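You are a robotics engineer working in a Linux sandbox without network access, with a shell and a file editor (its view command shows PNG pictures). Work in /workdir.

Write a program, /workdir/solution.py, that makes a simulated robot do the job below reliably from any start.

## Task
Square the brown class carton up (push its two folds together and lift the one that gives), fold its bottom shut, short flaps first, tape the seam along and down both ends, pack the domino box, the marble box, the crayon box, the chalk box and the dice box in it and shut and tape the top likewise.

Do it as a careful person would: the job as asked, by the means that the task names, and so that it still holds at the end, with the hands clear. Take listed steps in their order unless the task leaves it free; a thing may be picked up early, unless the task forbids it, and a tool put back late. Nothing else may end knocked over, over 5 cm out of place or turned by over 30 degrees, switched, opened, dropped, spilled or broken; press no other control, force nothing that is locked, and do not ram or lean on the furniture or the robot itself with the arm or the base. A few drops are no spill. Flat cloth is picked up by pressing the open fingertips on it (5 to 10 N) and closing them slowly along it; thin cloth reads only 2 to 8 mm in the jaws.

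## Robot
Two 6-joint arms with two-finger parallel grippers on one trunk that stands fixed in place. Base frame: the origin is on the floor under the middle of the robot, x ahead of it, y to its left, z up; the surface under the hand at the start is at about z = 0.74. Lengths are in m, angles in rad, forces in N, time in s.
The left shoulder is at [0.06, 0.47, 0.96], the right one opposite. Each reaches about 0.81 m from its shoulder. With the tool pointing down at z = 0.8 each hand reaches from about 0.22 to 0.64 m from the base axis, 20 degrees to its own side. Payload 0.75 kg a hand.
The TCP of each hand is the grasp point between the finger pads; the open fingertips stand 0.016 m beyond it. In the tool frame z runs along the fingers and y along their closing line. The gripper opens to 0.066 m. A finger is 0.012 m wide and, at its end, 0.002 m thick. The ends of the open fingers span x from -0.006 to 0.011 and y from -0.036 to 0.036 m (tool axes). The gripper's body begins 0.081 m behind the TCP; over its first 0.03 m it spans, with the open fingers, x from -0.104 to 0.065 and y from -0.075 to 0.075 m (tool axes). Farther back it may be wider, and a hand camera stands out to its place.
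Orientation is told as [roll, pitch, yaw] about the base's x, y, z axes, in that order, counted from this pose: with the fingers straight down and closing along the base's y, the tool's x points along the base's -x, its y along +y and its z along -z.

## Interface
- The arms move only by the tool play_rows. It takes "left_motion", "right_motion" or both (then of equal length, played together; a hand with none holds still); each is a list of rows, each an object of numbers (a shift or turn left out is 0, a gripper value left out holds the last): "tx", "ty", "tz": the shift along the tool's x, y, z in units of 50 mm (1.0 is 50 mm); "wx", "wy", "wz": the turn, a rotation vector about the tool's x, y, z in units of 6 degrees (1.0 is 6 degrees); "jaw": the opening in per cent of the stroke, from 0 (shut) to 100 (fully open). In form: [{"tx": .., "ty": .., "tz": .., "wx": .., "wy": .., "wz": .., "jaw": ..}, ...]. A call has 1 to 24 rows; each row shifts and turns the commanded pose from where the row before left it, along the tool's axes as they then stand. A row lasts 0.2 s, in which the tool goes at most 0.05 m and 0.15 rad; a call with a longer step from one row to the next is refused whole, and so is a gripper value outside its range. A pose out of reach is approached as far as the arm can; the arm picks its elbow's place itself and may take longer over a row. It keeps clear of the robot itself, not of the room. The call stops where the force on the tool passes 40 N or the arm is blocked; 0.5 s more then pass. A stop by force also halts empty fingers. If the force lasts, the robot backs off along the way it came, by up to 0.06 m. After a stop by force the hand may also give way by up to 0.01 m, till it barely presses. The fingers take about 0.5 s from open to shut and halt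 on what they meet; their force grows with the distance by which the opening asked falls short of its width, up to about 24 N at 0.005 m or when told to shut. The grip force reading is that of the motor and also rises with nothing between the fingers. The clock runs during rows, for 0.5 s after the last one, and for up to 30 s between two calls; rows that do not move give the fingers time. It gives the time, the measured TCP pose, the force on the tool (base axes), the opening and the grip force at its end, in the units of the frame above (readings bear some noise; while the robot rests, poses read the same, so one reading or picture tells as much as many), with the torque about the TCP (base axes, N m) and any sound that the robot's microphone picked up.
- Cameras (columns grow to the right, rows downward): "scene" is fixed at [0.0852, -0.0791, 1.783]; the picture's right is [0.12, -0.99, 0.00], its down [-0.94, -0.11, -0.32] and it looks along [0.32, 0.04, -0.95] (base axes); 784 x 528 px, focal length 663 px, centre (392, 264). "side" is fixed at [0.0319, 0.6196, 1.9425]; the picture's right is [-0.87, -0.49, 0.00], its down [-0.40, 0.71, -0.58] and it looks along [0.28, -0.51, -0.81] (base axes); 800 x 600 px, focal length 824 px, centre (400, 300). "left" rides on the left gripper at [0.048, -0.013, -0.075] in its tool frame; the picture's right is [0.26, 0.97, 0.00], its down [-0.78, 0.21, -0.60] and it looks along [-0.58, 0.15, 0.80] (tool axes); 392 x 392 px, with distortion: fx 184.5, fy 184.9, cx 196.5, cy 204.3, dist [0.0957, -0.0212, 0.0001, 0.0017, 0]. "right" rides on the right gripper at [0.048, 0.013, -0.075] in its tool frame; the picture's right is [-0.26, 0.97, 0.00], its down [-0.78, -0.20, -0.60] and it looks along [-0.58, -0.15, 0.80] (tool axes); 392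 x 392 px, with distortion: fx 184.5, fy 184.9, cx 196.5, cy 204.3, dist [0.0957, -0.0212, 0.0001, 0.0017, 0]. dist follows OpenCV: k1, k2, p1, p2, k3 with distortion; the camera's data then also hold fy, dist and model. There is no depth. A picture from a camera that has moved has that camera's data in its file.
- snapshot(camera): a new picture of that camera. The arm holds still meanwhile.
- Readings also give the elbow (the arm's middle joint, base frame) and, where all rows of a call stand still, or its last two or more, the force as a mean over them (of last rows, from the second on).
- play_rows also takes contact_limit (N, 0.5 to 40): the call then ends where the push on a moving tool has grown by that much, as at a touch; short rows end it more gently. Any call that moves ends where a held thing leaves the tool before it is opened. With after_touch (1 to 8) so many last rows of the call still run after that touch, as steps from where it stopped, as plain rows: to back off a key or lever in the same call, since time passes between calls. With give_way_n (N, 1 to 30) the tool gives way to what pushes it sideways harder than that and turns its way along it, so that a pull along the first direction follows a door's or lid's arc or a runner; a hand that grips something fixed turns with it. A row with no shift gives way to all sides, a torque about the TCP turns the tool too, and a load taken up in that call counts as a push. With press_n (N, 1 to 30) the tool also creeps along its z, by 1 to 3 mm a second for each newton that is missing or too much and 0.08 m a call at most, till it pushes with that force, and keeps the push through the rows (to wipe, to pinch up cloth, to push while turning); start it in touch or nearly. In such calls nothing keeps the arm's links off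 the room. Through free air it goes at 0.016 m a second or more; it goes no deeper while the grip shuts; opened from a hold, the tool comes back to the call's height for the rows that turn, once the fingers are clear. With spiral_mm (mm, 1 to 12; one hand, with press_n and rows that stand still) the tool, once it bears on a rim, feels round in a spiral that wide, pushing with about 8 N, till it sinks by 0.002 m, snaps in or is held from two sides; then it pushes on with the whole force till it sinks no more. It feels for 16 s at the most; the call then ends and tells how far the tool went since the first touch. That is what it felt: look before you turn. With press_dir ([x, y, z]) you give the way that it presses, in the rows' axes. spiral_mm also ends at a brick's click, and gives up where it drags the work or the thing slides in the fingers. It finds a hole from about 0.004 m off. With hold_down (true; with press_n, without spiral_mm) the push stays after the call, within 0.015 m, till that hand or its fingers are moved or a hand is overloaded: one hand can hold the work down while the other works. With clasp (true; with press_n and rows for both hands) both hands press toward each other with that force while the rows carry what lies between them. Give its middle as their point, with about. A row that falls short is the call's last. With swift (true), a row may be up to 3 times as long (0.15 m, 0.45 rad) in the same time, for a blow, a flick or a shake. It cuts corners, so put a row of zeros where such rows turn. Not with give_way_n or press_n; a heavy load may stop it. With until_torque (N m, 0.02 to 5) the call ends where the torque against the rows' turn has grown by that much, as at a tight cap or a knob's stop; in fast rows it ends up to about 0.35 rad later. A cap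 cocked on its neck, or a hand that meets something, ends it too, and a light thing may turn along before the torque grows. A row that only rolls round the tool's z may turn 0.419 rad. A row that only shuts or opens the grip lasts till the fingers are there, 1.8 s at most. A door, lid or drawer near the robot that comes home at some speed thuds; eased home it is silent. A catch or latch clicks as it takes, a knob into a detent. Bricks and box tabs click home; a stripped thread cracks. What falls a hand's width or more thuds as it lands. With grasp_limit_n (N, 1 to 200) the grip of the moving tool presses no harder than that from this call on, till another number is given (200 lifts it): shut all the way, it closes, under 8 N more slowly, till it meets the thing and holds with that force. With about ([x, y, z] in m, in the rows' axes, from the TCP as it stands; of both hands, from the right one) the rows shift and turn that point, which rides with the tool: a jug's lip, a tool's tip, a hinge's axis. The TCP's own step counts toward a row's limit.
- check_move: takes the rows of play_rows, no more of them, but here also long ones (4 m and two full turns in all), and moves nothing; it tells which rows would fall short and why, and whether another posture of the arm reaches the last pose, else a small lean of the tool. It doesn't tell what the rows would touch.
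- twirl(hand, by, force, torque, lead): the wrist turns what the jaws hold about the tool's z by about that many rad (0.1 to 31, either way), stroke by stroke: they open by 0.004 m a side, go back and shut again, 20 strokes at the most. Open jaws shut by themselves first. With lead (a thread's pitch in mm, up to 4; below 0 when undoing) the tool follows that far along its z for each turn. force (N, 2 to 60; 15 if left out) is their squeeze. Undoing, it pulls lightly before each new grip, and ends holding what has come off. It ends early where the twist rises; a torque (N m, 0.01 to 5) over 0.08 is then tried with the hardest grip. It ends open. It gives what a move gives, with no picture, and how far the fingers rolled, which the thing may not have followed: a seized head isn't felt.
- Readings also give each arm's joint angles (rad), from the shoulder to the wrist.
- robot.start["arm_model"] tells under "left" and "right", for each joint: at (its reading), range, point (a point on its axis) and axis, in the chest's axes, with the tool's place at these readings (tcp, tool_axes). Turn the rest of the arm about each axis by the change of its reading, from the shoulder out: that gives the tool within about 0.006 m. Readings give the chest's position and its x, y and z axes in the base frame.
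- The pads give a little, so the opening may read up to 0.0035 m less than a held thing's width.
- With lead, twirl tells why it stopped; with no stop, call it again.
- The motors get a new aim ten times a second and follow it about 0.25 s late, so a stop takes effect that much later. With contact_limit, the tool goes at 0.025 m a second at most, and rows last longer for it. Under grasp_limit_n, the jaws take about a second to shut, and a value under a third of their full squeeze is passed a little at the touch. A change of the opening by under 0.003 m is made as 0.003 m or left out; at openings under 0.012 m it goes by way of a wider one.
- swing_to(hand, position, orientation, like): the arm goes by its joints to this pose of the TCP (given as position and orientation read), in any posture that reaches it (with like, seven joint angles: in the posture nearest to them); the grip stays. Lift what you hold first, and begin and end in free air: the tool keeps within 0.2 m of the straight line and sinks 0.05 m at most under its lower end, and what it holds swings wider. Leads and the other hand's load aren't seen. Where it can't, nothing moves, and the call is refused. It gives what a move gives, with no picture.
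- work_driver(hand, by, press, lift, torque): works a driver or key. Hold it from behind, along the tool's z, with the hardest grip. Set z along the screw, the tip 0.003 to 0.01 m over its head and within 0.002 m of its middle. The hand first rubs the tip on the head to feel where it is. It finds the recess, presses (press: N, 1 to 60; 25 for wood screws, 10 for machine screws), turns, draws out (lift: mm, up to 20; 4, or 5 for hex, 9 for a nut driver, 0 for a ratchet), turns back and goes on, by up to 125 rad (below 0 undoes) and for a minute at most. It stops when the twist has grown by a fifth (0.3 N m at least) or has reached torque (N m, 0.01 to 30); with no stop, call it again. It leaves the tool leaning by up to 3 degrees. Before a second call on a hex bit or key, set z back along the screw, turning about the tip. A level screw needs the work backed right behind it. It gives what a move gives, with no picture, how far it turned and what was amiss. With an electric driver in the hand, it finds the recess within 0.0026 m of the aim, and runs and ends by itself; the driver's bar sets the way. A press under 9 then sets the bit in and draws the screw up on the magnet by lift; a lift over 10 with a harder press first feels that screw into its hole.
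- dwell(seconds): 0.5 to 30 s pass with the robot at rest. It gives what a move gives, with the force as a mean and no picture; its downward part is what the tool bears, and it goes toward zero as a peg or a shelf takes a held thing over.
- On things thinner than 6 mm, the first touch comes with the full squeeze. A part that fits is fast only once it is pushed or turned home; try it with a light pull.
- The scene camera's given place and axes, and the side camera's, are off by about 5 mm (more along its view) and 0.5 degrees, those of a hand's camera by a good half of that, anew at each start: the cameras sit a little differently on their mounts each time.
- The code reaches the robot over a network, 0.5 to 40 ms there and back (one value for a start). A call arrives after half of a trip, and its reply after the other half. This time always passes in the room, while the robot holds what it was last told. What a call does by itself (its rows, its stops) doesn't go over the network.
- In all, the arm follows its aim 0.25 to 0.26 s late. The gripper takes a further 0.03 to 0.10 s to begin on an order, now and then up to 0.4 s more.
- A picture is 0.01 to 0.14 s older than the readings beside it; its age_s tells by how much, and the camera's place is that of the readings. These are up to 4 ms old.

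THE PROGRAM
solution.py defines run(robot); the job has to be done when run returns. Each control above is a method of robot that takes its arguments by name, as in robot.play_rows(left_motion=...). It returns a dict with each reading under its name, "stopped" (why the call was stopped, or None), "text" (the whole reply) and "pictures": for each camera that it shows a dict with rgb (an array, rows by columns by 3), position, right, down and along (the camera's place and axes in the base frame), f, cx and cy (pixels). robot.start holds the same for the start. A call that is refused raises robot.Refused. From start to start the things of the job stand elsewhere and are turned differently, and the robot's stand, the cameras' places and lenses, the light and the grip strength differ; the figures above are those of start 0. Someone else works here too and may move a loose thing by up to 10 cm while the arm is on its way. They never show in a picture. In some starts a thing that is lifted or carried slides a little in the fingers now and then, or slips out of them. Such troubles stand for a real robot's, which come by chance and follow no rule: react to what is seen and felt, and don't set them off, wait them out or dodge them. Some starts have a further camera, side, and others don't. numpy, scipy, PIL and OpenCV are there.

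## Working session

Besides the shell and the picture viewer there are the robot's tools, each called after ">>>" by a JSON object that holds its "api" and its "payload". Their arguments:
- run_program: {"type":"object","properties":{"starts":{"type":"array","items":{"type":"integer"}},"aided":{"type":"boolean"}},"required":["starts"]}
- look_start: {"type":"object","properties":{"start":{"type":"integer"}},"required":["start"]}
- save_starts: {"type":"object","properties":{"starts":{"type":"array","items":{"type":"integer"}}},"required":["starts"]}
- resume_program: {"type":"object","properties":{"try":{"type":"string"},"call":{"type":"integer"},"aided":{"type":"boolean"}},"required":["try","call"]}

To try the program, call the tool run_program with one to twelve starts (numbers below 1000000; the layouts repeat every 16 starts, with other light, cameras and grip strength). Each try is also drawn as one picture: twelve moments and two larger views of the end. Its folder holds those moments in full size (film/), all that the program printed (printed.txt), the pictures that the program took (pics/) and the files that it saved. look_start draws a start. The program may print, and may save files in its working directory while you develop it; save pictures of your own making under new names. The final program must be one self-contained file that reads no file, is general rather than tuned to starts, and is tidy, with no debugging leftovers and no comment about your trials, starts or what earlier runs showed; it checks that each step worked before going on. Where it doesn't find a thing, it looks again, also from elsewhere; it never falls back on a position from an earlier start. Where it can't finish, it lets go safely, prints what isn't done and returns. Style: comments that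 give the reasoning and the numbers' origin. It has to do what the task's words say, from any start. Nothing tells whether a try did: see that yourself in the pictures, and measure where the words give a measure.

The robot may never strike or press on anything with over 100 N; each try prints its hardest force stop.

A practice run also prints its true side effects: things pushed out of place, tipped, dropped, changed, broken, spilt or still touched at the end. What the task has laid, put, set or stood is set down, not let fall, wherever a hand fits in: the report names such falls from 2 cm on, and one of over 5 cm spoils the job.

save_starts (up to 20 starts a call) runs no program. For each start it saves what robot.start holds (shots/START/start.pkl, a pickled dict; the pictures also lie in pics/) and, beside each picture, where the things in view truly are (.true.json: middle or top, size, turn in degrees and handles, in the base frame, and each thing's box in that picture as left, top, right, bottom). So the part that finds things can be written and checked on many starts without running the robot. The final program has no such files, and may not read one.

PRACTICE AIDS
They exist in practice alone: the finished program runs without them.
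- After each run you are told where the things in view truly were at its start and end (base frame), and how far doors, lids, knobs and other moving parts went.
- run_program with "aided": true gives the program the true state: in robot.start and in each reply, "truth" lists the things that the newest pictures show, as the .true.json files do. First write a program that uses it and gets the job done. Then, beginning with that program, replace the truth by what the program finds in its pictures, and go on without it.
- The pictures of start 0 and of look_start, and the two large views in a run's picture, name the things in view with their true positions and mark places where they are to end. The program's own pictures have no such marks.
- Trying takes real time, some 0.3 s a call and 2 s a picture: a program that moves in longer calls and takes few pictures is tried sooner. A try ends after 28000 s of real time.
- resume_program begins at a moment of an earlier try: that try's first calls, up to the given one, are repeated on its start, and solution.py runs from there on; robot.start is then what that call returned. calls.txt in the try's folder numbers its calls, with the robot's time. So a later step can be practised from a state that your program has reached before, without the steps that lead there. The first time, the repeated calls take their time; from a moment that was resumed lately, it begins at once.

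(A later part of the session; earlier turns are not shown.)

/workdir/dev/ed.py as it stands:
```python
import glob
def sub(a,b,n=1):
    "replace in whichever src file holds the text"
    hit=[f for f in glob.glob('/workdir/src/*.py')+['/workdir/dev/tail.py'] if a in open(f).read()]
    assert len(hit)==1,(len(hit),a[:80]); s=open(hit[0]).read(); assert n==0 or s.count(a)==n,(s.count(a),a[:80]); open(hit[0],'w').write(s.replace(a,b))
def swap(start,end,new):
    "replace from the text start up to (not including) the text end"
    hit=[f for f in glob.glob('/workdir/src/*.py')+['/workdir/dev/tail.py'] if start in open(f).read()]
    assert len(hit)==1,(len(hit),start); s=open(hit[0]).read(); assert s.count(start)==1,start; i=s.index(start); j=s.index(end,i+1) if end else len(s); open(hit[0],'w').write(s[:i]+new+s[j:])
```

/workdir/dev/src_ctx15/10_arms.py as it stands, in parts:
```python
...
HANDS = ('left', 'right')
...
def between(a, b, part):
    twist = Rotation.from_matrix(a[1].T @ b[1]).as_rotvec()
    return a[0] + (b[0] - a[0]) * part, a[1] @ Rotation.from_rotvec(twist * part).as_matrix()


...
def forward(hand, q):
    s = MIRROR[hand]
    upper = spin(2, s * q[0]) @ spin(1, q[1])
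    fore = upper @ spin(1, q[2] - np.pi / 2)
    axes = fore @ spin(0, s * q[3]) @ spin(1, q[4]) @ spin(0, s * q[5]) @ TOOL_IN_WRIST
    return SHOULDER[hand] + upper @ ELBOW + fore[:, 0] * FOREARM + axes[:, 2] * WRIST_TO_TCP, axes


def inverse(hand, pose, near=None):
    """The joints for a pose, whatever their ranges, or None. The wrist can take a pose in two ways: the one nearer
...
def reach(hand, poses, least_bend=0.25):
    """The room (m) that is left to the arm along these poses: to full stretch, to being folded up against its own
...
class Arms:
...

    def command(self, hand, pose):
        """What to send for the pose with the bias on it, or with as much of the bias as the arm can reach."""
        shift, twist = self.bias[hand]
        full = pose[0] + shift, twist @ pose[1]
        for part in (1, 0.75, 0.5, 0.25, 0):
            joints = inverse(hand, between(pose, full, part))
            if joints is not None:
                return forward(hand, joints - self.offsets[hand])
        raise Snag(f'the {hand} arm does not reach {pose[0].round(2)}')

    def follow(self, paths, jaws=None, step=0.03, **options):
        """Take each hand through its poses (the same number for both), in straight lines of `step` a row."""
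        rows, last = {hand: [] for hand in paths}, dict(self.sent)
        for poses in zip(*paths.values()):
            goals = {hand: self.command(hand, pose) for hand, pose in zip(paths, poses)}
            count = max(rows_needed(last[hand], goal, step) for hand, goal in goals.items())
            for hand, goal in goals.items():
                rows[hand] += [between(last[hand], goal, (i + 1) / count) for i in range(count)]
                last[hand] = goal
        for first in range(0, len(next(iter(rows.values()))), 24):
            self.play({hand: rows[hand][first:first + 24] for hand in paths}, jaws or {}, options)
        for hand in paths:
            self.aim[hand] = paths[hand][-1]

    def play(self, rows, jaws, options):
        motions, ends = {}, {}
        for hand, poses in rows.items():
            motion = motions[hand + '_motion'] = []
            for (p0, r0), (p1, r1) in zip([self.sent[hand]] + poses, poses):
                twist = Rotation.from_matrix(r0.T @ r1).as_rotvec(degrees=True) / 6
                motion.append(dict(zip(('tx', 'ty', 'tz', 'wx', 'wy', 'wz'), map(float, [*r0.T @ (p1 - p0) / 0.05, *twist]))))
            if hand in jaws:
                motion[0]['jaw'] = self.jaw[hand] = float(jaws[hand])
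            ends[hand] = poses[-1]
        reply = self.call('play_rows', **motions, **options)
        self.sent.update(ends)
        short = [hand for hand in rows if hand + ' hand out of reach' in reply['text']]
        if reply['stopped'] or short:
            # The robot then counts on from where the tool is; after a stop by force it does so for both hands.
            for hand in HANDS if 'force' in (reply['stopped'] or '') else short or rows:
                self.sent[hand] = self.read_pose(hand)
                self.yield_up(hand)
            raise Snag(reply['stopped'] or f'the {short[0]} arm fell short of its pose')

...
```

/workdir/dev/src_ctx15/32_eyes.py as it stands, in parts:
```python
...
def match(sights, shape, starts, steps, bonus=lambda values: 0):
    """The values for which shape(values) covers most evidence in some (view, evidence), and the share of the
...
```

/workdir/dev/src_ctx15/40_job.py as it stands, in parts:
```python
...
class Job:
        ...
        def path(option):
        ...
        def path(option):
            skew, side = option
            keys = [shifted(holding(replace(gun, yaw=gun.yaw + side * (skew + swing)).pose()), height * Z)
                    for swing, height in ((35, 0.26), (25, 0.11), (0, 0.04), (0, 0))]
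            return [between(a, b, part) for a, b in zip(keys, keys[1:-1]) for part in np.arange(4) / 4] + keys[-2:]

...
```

View /workdir/v/m.png

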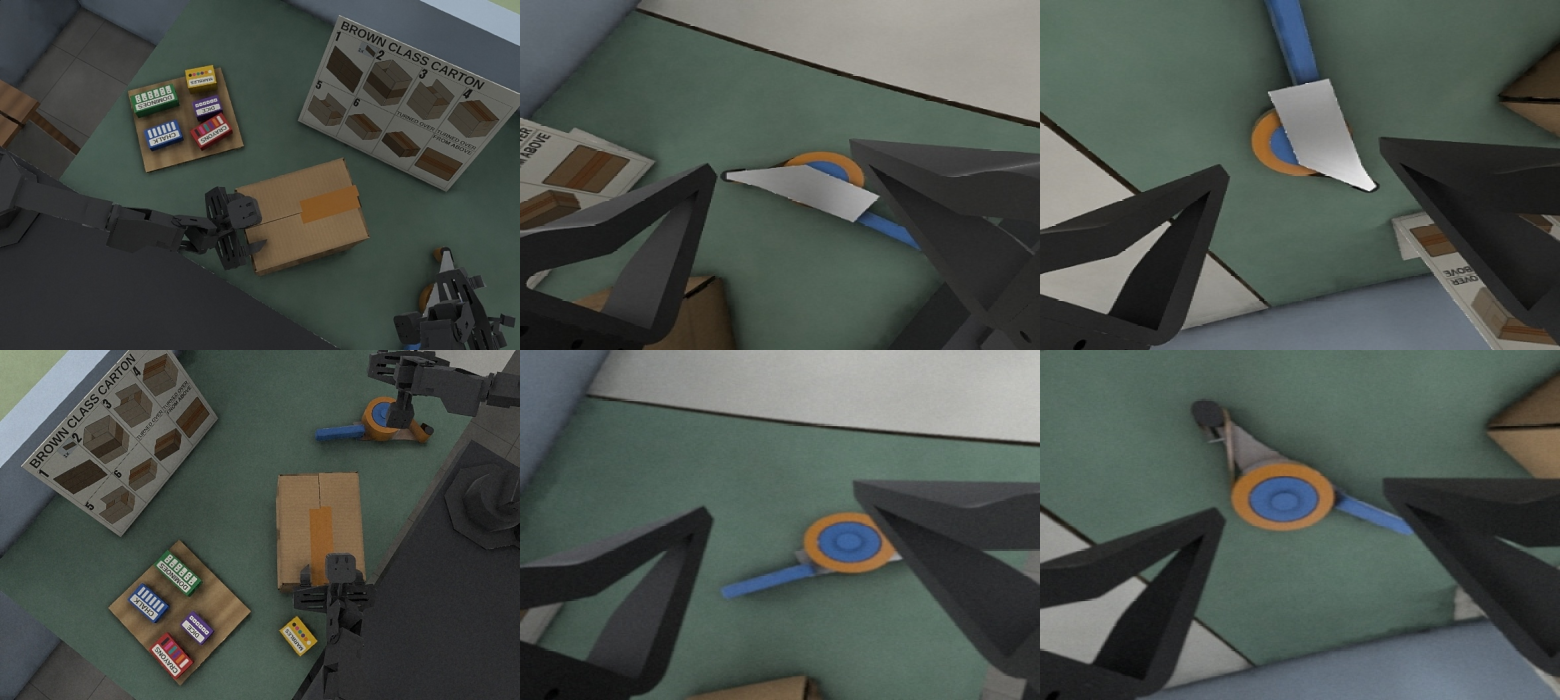

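```bash
cd /workdir; cat > /tmp/e1.py <<'E'
import sys; sys.path.insert(0,'/workdir/dev')
from ed import *
# 1
sub("""            # The robot then counts on from where the tool is; after a stop by force it does so for both hands.
            for hand in HANDS if 'force' in (reply['stopped'] or '') else short or rows:
""","""            # The robot then counts on from where the tool is; after a stop it does so for both hands.
            for hand in HANDS if reply['stopped'] else short:
""")
# 2
sub("""        for part in (1, 0.75, 0.5, 0.25, 0):
            joints = inverse(hand, between(pose, full, part))
            if joints is not None:
                return forward(hand, joints - self.offsets[hand])
""","""        for part in (1, 0.75, 0.5, 0.25, 0):
            joints = inverse(hand, between(pose, full, part), near)
            if joints is not None:
                return joints
""")
sub('''    def command(self, hand, pose):
        """What to send for the pose with the bias on it, or with as much of the bias as the arm can reach."""
''','''    def posture(self, hand, pose, near):
        """The joints for the pose with the bias on it, or with as much of the bias as the arm can reach."""
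''')
sub("""        rows, last = {hand: [] for hand in paths}, dict(self.sent)
        for poses in zip(*paths.values()):
            goals = {hand: self.command(hand, pose) for hand, pose in zip(paths, poses)}
""","""        rows, last, joints = {hand: [] for hand in paths}, dict(self.sent), {hand: self.joints(hand) for hand in paths}
        for poses in zip(*paths.values()):
            joints = {hand: self.posture(hand, pose, joints[hand]) for hand, pose in zip(paths, poses)}
            goals = {hand: forward(hand, joints[hand] - self.offsets[hand]) for hand in paths}
""")
E
grep -n "command(" src/*.py dev/*.py | head; python3 - <<'E'
# where has the wrist changed its sign?
import re,glob
for f in sorted(glob.glob('/workdir/runs/10[05]_start*/log.txt')):
    last={}; step=None
    for l in open(f):
        if '#### step' in l: step=l.split('step')[1][:32].strip()
        m=re.match(r'(\d+)\s+~ (\w) .* q \[(.*)\]',l)
        if m:
            q=[float(x) for x in m[3].split()]; h=m[2]
            if h in last and (q[4]*last[h][4]<0): print(f.split('/')[-2],m[1],h,step,last[h],q)
            last[h]=q
E
```

```text
src/10_arms.py:214:    def command(self, hand, pose):
src/10_arms.py:228:            goals = {hand: self.command(hand, pose) for hand, pose in zip(paths, poses)}
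dev/core.py:206:    def command(self, hand, pose):
dev/core.py:220:            goals = {hand: self.command(hand, pose) for hand, pose in zip(paths, poses)}
105_start0 221 l 4 shut the bottom and tape one [-0.5, -0.6, 1.9, 0.0, 1.8, -0.5] [1.1, -0.0, 2.1, 0.9, -0.2, -0.7]
105_start0 234 l 4 shut the bottom and tape one [1.4, 0.4, 1.8, 1.4, -1.0, -1.8] [0.7, 0.5, 1.0, 0.8, 1.2, -2.0]
105_start10 214 l 4 shut the bottom and tape one [-0.5, -0.6, 1.9, 0.0, 1.8, -0.5] [1.1, -0.0, 2.1, 1.0, -0.2, -0.8]
105_start10 227 l 4 shut the bottom and tape one [1.4, 0.4, 1.8, 1.4, -0.7, -1.8] [0.7, 0.6, 1.0, 0.8, 1.2, -2.0]
105_start11 249 l 4 shut the bottom and tape one [-0.5, -0.6, 1.9, 0.0, 1.8, -0.5] [1.1, -0.0, 2.1, 0.6, -0.2, -0.4]
105_start11 262 l 4 shut the bottom and tape one [1.4, 0.3, 1.8, 1.4, -0.7, -1.8] [0.7, 0.6, 1.0, 0.8, 1.2, -2.0]
105_start12 288 l 4 shut the bottom and tape one [-0.5, -0.6, 1.9, -0.0, 1.8, -0.5] [1.1, 0.0, 2.1, 0.8, -0.2, -0.6]
105_start12 301 l 4 shut the bottom and tape one [1.4, 0.4, 1.8, 1.3, -0.7, -1.8] [0.7, 0.6, 0.9, 0.7, 1.2, -2.0]
105_start12 923 l 13 shut the top and tape one ha [-0.5, -0.6, 1.9, 0.0, 1.8, -0.5] [1.1, 0.2, 2.2, 0.4, -0.4, -0.1]
105_start12 936 l 13 shut the top and tape one ha [1.4, 0.6, 1.8, 1.2, -0.7, -1.5] [0.7, 0.6, 1.2, 0.8, 1.0, -2.2]
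105_start13 277 l 4 shut the bottom and tape one [-0.5, -0.6, 1.9, 0.0, 1.8, -0.5] [1.1, -0.0, 2.1, 0.7, -0.2, -0.4]
105_start13 290 l 4 shut the bottom and tape one [1.4, 0.3, 1.8, 1.4, -0.7, -1.8] [0.7, 0.5, 1.1, 0.8, 1.2, -2.0]
105_start13 879 l 13 shut the top and tape one ha [-0.5, -0.6, 1.9, 0.0, 1.8, -0.5] [1.1, 0.1, 2.3, 0.4, -0.5, -0.1]
105_start13 892 l 13 shut the top and tape one ha [1.4, 0.5, 1.9, 1.2, -0.7, -1.5] [0.7, 0.5, 1.3, 0.9, 1.0, -2.2]
105_start14 234 l 4 shut the bottom and tape one [-0.5, -0.6, 1.9, 0.0, 1.8, -0.5] [1.0, -0.0, 2.1, 0.7, -0.2, -0.4]
105_start14 247 l 4 shut the bottom and tape one [1.4, 0.4, 1.8, 1.4, -0.9, -1.8] [0.7, 0.5, 1.1, 0.8, 1.2, -2.1]
105_start15 268 l 4 shut the bottom and tape one [-0.5, -0.6, 1.9, 0.0, 1.8, -0.5] [1.1, -0.0, 2.1, 0.7, -0.2, -0.4]
105_start15 281 l 4 shut the bottom and tape one [1.4, 0.3, 1.8, 1.4, -0.7, -1.8] [0.7, 0.6, 1.0, 0.8, 1.2, -2.0]
105_start3 241 l 4 shut the bottom and tape one [-0.4, -0.6, 1.9, -0.0, 1.8, -0.4] [1.1, 0.0, 2.1, 1.0, -0.2, -0.7]
105_start3 255 l 4 shut the bottom and tape one [1.4, 0.4, 1.8, 1.4, -1.0, -1.8] [0.7, 0.6, 1.0, 0.7, 1.2, -2.0]
105_start4 221 l 4 shut the bottom and tape one [-0.5, -0.6, 1.9, 0.0, 1.8, -0.5] [1.1, -0.0, 2.1, 0.7, -0.2, -0.4]
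105_start4 234 l 4 shut the bottom and tape one [1.4, 0.4, 1.8, 1.4, -0.7, -1.8] [0.7, 0.6, 1.0, 0.8, 1.2, -2.0]
105_start9 233 l 4 shut the bottom and tape one [-0.5, -0.6, 1.9, 0.0, 1.8, -0.5] [1.1, -0.0, 2.1, 1.1, -0.2, -0.9]
105_start9 246 l 4 shut the bottom and tape one [1.4, 0.4, 1.8, 1.4, -0.8, -1.8] [0.7, 0.5, 1.1, 0.8, 1.2, -2.0]
105_start9 805 l 13 shut the top and tape one ha [-0.5, -0.6, 1.9, 0.0, 1.8, -0.5] [1.2, 0.1, 2.2, 0.7, -0.5, -0.3]
105_start9 829 l 13 shut the top and tape one ha [1.1, 0.4, 1.7, 2.2, -0.1, -3.0] [-0.5, -0.6, 1.9, 0.0, 1.8, -0.5]
```

```bash
cd /workdir; grep -n 'left hand out of reach' runs/10[05]_start*/log.txt | cut -c1-260; for s in 0 9; do grep -h -A2 -B2 'left hand out of reach' runs/105_start$s/log.txt | cut -c1-220; done | head -40; sed -n '/^218 /,/^236 /p' runs/105_start0/log.txt | cut -c1-200
```

```text
runs/100_start8/log.txt:1485:1005   !! left hand out of reach, approached as far as the arm can: row 2 (row 2: joint 6 at its end (1 is at the shoulder); short by 0.006 m and 0.052 rad)
runs/100_start8/log.txt:1516:1035   !! left hand out of reach, approached as far as the arm can: row 2 (row 2: joint 6 at its end (1 is at the shoulder); short by 0.006 m and 0.052 rad)
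runs/100_start8/log.txt:1546:1064   !! left hand out of reach, approached as far as the arm can: row 2 (row 2: joint 6 at its end (1 is at the shoulder); short by 0.006 m and 0.052 rad)
runs/100_start8/log.txt:1576:1093   !! left hand out of reach, approached as far as the arm can: row 1 (row 1: joint 6 at its end (1 is at the shoulder); short by 0.006 m and 0.052 rad)
runs/105_start0/log.txt:998:651   !! left hand out of reach, approached as far as the arm can: row 6 (row 6: joint 5 at its end (1 is at the shoulder); short by 0.006 m and 0.0 rad)
runs/105_start12/log.txt:1351:904   !! left hand out of reach, approached as far as the arm can: row 18 (row 18: the arm can't take that pose from this posture; short by 0.02 m and 0.035 rad)
runs/105_start4/log.txt:283:203   !! left hand out of reach, approached as far as the arm can: row 18 (row 18: the arm can't take that pose from this posture; short by 0.005 m and 0.0 rad)
runs/105_start9/log.txt:1191:818   !! left hand out of reach, approached as far as the arm can: row 10 (row 10: the arm can't take that pose from this posture; short by 0.004 m and 0.052 rad)
runs/105_start9/log.txt:1202:827   !! left hand out of reach, approached as far as the arm can: row 1 (row 1: joint 6 at its end (1 is at the shoulder); short by 0.024 m and 0.017 rad)
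649     ~ l t=1149.2 at [0.47  0.295 0.839] miss [ 1  1 -1] rot [0 0 0] bias [0 0 0] F [-3  1 -1] w 0.0655 q [0.4 0.8 1.2 0.1 1.6 0.2]
650     ~ l t=1150.5 at [0.48  0.294 0.884] miss [ 2  0 11] rot [ 0 -2  0] bias [0 0 0] F [ 0  0 -1] w 0.0655 q [0.3 0.8 1.  0.1 1.8 0.2]
651   !! left hand out of reach, approached as far as the arm can: row 6 (row 6: joint 5 at its end (1 is at the shoulder); short by 0.006 m and 0.0 rad)
651     ~ l t=1152.2 at [0.448 0.307 1.036] miss [-4  2 14] rot [ 0 -2  0] bias [0 0 0] F [ 1 -1 -1] w 0.0655 q [0.3 0.6 0.9 0.2 2.2 0.3]
652     ~ l t=1155.1 at [0.216 0.553 1.122] miss [ 4 -3 -2] rot [1 1 0] bias [0 0 0] F [1 0 1] w 0.0655 q [-0.5 -0.6  1.9  0.   1.8 -0.5]
816     ~ l t=1451.3 at [ 0.331 -0.067  0.897] miss [-2 -2 -2] rot [ 0  1 -1] bias [0 0 0] F [0 0 0] w 0.0464 q [ 1.3  0.7  1.6  1.3 -0.8 -1.6]
817     ~ l t=1452.6 at [ 0.277 -0.034  0.913] miss [-4  0  5] rot [-1  1 -1] bias [0 0 0] F [ 1 -2 -2] w 0.0464 q [ 1.5  0.5  1.8  1.3 -0.9 -1.5]
818   !! left hand out of reach, approached as far as the arm can: row 10 (row 10: the arm can't take that pose from this posture; short by 0.004 m and 0.052 rad)
818     ~ l t=1455.3 at [ 0.341 -0.091  0.929] miss [52 84 35] rot [ 11   1 -38] bias [0 0 0] F [-1  1  2] w 0.0000 q [ 1.1  0.5  1.6  1.3 -0.  -2.1]
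818 SNAG shut the top and tape one half of it the left arm fell short of its pose travel:354 < arrive:1334 < fold_far_flap:1713 < shut:1759 < tape_half:1827
--
825     ~ l t=1461.4 at [ 0.344 -0.091  0.931] miss [-2 -1 -1] rot [0 0 0] bias [0 0 0] F [-2  1  1] w 0.0121 q [ 1.1  0.5  1.6  1.3 -0.  -2.1]
826     ~ l t=1463.0 at [ 0.338 -0.064  0.961] miss [-6 -4 16] rot [-1  1 -1] bias [0 0 0] F [ 1 -2 -2] w 0.0121 q [ 1.1  0.4  1.7  2.2 -0.1 -3. ]
827   !! left hand out of reach, approached as far as the arm can: row 1 (row 1: joint 6 at its end (1 is at the shoulder); short by 0.024 m and 0.017 rad)
827     ~ l t=1463.7 at [ 0.338 -0.064  0.961] miss [ 0  0 89] rot [ 0 -1  0] bias [0 0 0] F [ 0 -1 -1] w 0.0121 q [ 1.1  0.4  1.7  2.2 -0.1 -3. ]
829     ~ l t=1471.0 at [0.222 0.552 1.119] miss [-2 -2  1] rot [2 1 1] bias [0 0 0] F [2 1 1] w 0.0661 q [-0.5 -0.6  1.9  0.   1.8 -0.5]
218     ~ r t=431.9 at [ 0.347 -0.164  0.924] miss [ 2 -2 -2] rot [0 0 0] bias [-3 -1 -5] F [0 1 4] w 0.0654 q [ 0.6  0.2  1.8  0.5  1.  -0.3]
219     ~ r t=432.6 at [ 0.347 -0.164  0.922] miss [ 2 -2 -1] rot [0 0 0] bias [-1 -3 -7] F [-1  1  4] w 0.0655 q [ 0.6  0.2  1.8  0.5  1.  -0.3]
220     ~ r t=433.4 at [ 0.348 -0.165  0.92 ] miss [ 1 -1  1] rot [0 0 0] bias [ 1 -5 -8] F [-1  1  4] w 0.0655 q [ 0.6  0.2  1.8  0.5  1.  -0.3]
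221     ~ l t=438.0 at [0.318 0.047 1.036] miss [-1  0 -5] rot [0 1 0] bias [0 0 0] F [0 0 1] w 0.0659 q [ 1.1 -0.   2.1  0.9 -0.2 -0.7]
222     ~ l t=439.1 at [0.349 0.007 1.005] miss [ 2 -4  3] rot [0 0 0] bias [-1  0 -4] F [-2  2  0] w 0.0659 q [ 1.1  0.2  2.   0.8 -0.2 -0.5]
223     ~ l t=439.9 at [0.351 0.004 1.007] miss [1 0 1] rot [0 0 0] bias [ 0 -3 -1] F [0 2 1] w 0.0659 q [ 1.1  0.2  2.   0.8 -0.2 -0.5]
224     ~ l t=441.0 at [ 0.379 -0.033  0.989] miss [1 0 0] rot [0 0 0] bias [ 0 -3 -1] F [-2  1  0] w 0.0659 q [ 1.1  0.3  1.8  0.7 -0.2 -0.5]
225     ~ l t=442.1 at [ 0.379 -0.033  0.989] miss [1 1 0] rot [0 0 0] bias [ 0 -3 -1] F [-2  1  0] w 0.0027 q [ 1.1  0.3  1.8  0.7 -0.2 -0.5]
226     ~ l t=444.6 at [ 0.367 -0.045  0.993] miss [-6 -4 -5] rot [ 1  1 -4] bias [ 0 -3 -1] F [-2  1  0] w 0.0030 q [ 1.2  0.4  1.7  1.3 -0.5 -1.4]
227     ~ l t=447.0 at [ 0.353 -0.058  0.983] miss [-8 -6 -4] rot [ 1  0 -2] bias [-4 -6 -5] F [0 2 2] w 0.0032 q [ 1.3  0.5  1.6  1.4 -0.7 -1.7]
228     ~ l t=449.3 at [ 0.34  -0.072  0.964] miss [-8 -4 -4] rot [ 1  1 -1] bias [-11 -11  -9] F [1 2 2] w 0.0029 q [ 1.3  0.6  1.6  1.3 -0.9 -2. ]
230     ~ l t=455.9 at [ 0.345 -0.069  0.974] miss [-2  3  2] rot [-3  2  0] bias [-17 -14 -12] F [1 0 5] w 0.0029 q [ 1.3  0.5  1.6  1.4 -0.7 -1.8]
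231     ~ l t=457.1 at [ 0.346 -0.063  0.981] miss [ 0 -6 -6] rot [ 1  2 -3] bias [0 0 0] F [-1 -1 -2] w 0.0029 q [ 1.3  0.5  1.6  1.4 -0.8 -1.8]
232     ~ l t=458.0 at [ 0.357 -0.057  0.983] miss [-12 -12  -9] rot [ 0  3 -4] bias [0 0 0] F [ 0 -1  1] w 0.0464 q [ 1.3  0.5  1.6  1.4 -0.8 -1.8]
233     ~ l t=459.3 at [ 0.307 -0.016  1.   ] miss [-10 -10   1] rot [-1  3 -4] bias [0 0 0] F [ 2 -2  0] w 0.0464 q [ 1.4  0.4  1.8  1.4 -1.  -1.8]
234     ~ l t=464.3 at [ 0.408 -0.013  1.047] miss [-1  0 -2] rot [0 0 0] bias [0 0 0] F [-3  2  0] w 0.0000 q [ 0.7  0.5  1.   0.8  1.2 -2. ]
235     ~ l t=465.4 at [ 0.395 -0.055  1.005] miss [ 3 -1  0] rot [0 0 1] bias [-1  0 -1] F [-3  3  0] w 0.0000 q [ 0.8  0.7  1.   0.8  1.1 -2. ]
236     ~ l t=466.1 at [ 0.398 -0.058  1.006] miss [-1  2 -1] rot [0 0 0] bias [ 2 -1 -1] F [-3  4  0] w 0.0000 q [ 0.8  0.7  1.   0.8  1.1 -2. ]
```

```bash
cd /workdir; sed -n 1348,1356p runs/105_start12/log.txt | cut -c1-220; sed -n 280,288p runs/105_start4/log.txt | cut -c1-220; sed -n 1482,1488p runs/100_start8/log.txt | cut -c1-220
```

```text
901     ~ r t=1514.8 at [ 0.354 -0.165  0.841] miss [ 6 -8  0] rot [ 0 -1  0] bias [-2  1 -7] F [-3  2  4] w 0.0647 q [ 0.6  0.4  1.9  0.6  0.8 -0.5]
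902     ~ r t=1515.6 at [ 0.358 -0.169  0.839] miss [ 3 -4  2] rot [ 0  0 -1] bias [ 3 -5 -8] F [-1  5  3] w 0.0653 q [ 0.6  0.4  1.9  0.6  0.8 -0.5]
903     ~ r t=1516.3 at [ 0.358 -0.169  0.838] miss [ 3 -3  2] rot [ 0  0 -1] bias [ 5 -8 -6] F [0 5 3] w 0.0655 q [ 0.6  0.4  1.9  0.6  0.8 -0.5]
904   !! left hand out of reach, approached as far as the arm can: row 18 (row 18: the arm can't take that pose from this posture; short by 0.02 m and 0.035 rad)
904     ~ l t=1520.6 at [0.41  0.149 0.97 ] miss [ -83 -106  -20] rot [-13  -7  -7] bias [0 0 0] F [0 0 1] w 0.0661 q [0.7 0.  2.1 0.1 0.  0.1]
904 SNAG shut the top and tape one half of it the left arm fell short of its pose travel:354 < arrive:1334 < crease_far_flap:1689 < fold_far_flap:1707 < shut:1759 < tape_half:1827
905 == snag t=1521 C(0.381,-0.180 y-46.5 c89 L100 R90 N-10 F-11) l miss [0 0 0] F [0 0 1] w 0.0661 r miss [ 3 -3  3] F [-1  4  3] w 0.0655
906     ~ r t=1521.5 at [ 0.358 -0.17   0.838] miss [ 0  0 -1] rot [0 0 0] bias [0 0 0] F [0 1 1] w 0.0658 q [ 0.6  0.4  1.9  0.6  0.8 -0.5]
907     ~ r t=1522.2 at [ 0.358 -0.171  0.838] miss [ 0  1 -1] rot [0 0 0] bias [0 0 0] F [-1  0  2] w 0.0658 q [ 0.6  0.4  1.9  0.6  0.8 -0.5]
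200     ~ r t=412.8 at [ 0.351 -0.166  0.979] miss [-1 -1  0] rot [0 0 0] bias [-1  0 -5] F [-1  0  1] w 0.0659 q [ 0.6  0.1  1.7  0.4  1.2 -0.2]
201     ~ r t=414.3 at [ 0.35  -0.162  0.924] miss [ 0 -4 -2] rot [0 0 0] bias [-1  0 -5] F [-1  2  4] w 0.0659 q [ 0.6  0.2  1.8  0.5  1.  -0.3]
202     ~ r t=415.1 at [ 0.35  -0.164  0.921] miss [ 0 -3  0] rot [0 0 0] bias [ 0 -3 -7] F [-1  1  3] w 0.0659 q [ 0.6  0.2  1.8  0.5  1.  -0.3]
203   !! left hand out of reach, approached as far as the arm can: row 18 (row 18: the arm can't take that pose from this posture; short by 0.005 m and 0.0 rad)
203     ~ l t=419.2 at [0.363 0.095 1.035] miss [-39 -43  -4] rot [-6 -2 -1] bias [0 0 0] F [1 0 1] w 0.0659 q [ 0.9 -0.1  2.1  0.4  0.  -0.2]
203 SNAG shut the bottom and tape one half of it the left arm fell short of its pose travel:354 < arrive:1334 < crease_far_flap:1689 < fold_far_flap:1707 < shut:1759 < tape_half:1827
204 == snag t=419 C(0.372,-0.171 y-48.3 c90 L100 R95 N-11 F-12) l miss [0 0 0] F [1 0 1] w 0.0659 r miss [ 0 -2  0] F [0 2 3] w 0.0659
205     ~ r t=420.0 at [ 0.35  -0.164  0.921] miss [0 0 0] rot [0 0 0] bias [0 0 0] F [-1  0  1] w 0.0659 q [ 0.6  0.2  1.8  0.5  1.  -0.3]
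206     ~ r t=420.7 at [ 0.349 -0.164  0.921] miss [1 0 0] rot [0 0 0] bias [0 0 0] F [-2 -2  2] w 0.0659 q [ 0.6  0.2  1.8  0.5  1.  -0.3]
1002     ~ l t=1717.5 at [0.359 0.014 0.928] miss [2 1 1] rot [0 0 0] bias [ 1 -4  3] F [-2  2  0] w 0.0660 q [ 1.   0.3  2.  -3.   0.3 -3. ]
1003     ~ l t=1718.7 at [ 0.386 -0.024  0.906] miss [0 3 1] rot [0 0 0] bias [ 1 -4  3] F [-2  2  0] w 0.0660 q [ 1.   0.5  1.8 -3.   0.3 -3. ]
1004     ~ l t=1719.8 at [ 0.385 -0.025  0.906] miss [2 4 1] rot [0 0 0] bias [ 1 -4  3] F [-3  2  2] w 0.0025 q [ 1.   0.5  1.8 -3.   0.3 -3. ]
1005   !! left hand out of reach, approached as far as the arm can: row 2 (row 2: joint 6 at its end (1 is at the shoulder); short by 0.006 m and 0.052 rad)
1005     ~ l t=1720.7 at [ 0.384 -0.027  0.907] miss [-16 -13   1] rot [ 16 -17   1] bias [0 0 0] F [-3  2  2] w 0.0025 q [ 1.   0.5  1.8 -2.9  0.3 -3. ]
1005 SNAG shut the top and tape one half of it the left arm fell short of its pose track:310 < crease_far_flap:1686 < fold_far_flap:1698 < shut:1750 < tape_half:1818
1006 == snag t=1721 C(0.382,-0.174 y-46.7 c92 L100 R90 N-7 F-14) l miss [0 0 0] F [-3  2  2] w 0.0025 r miss [0 0 2] F [0 4 3] w 0.0657
```

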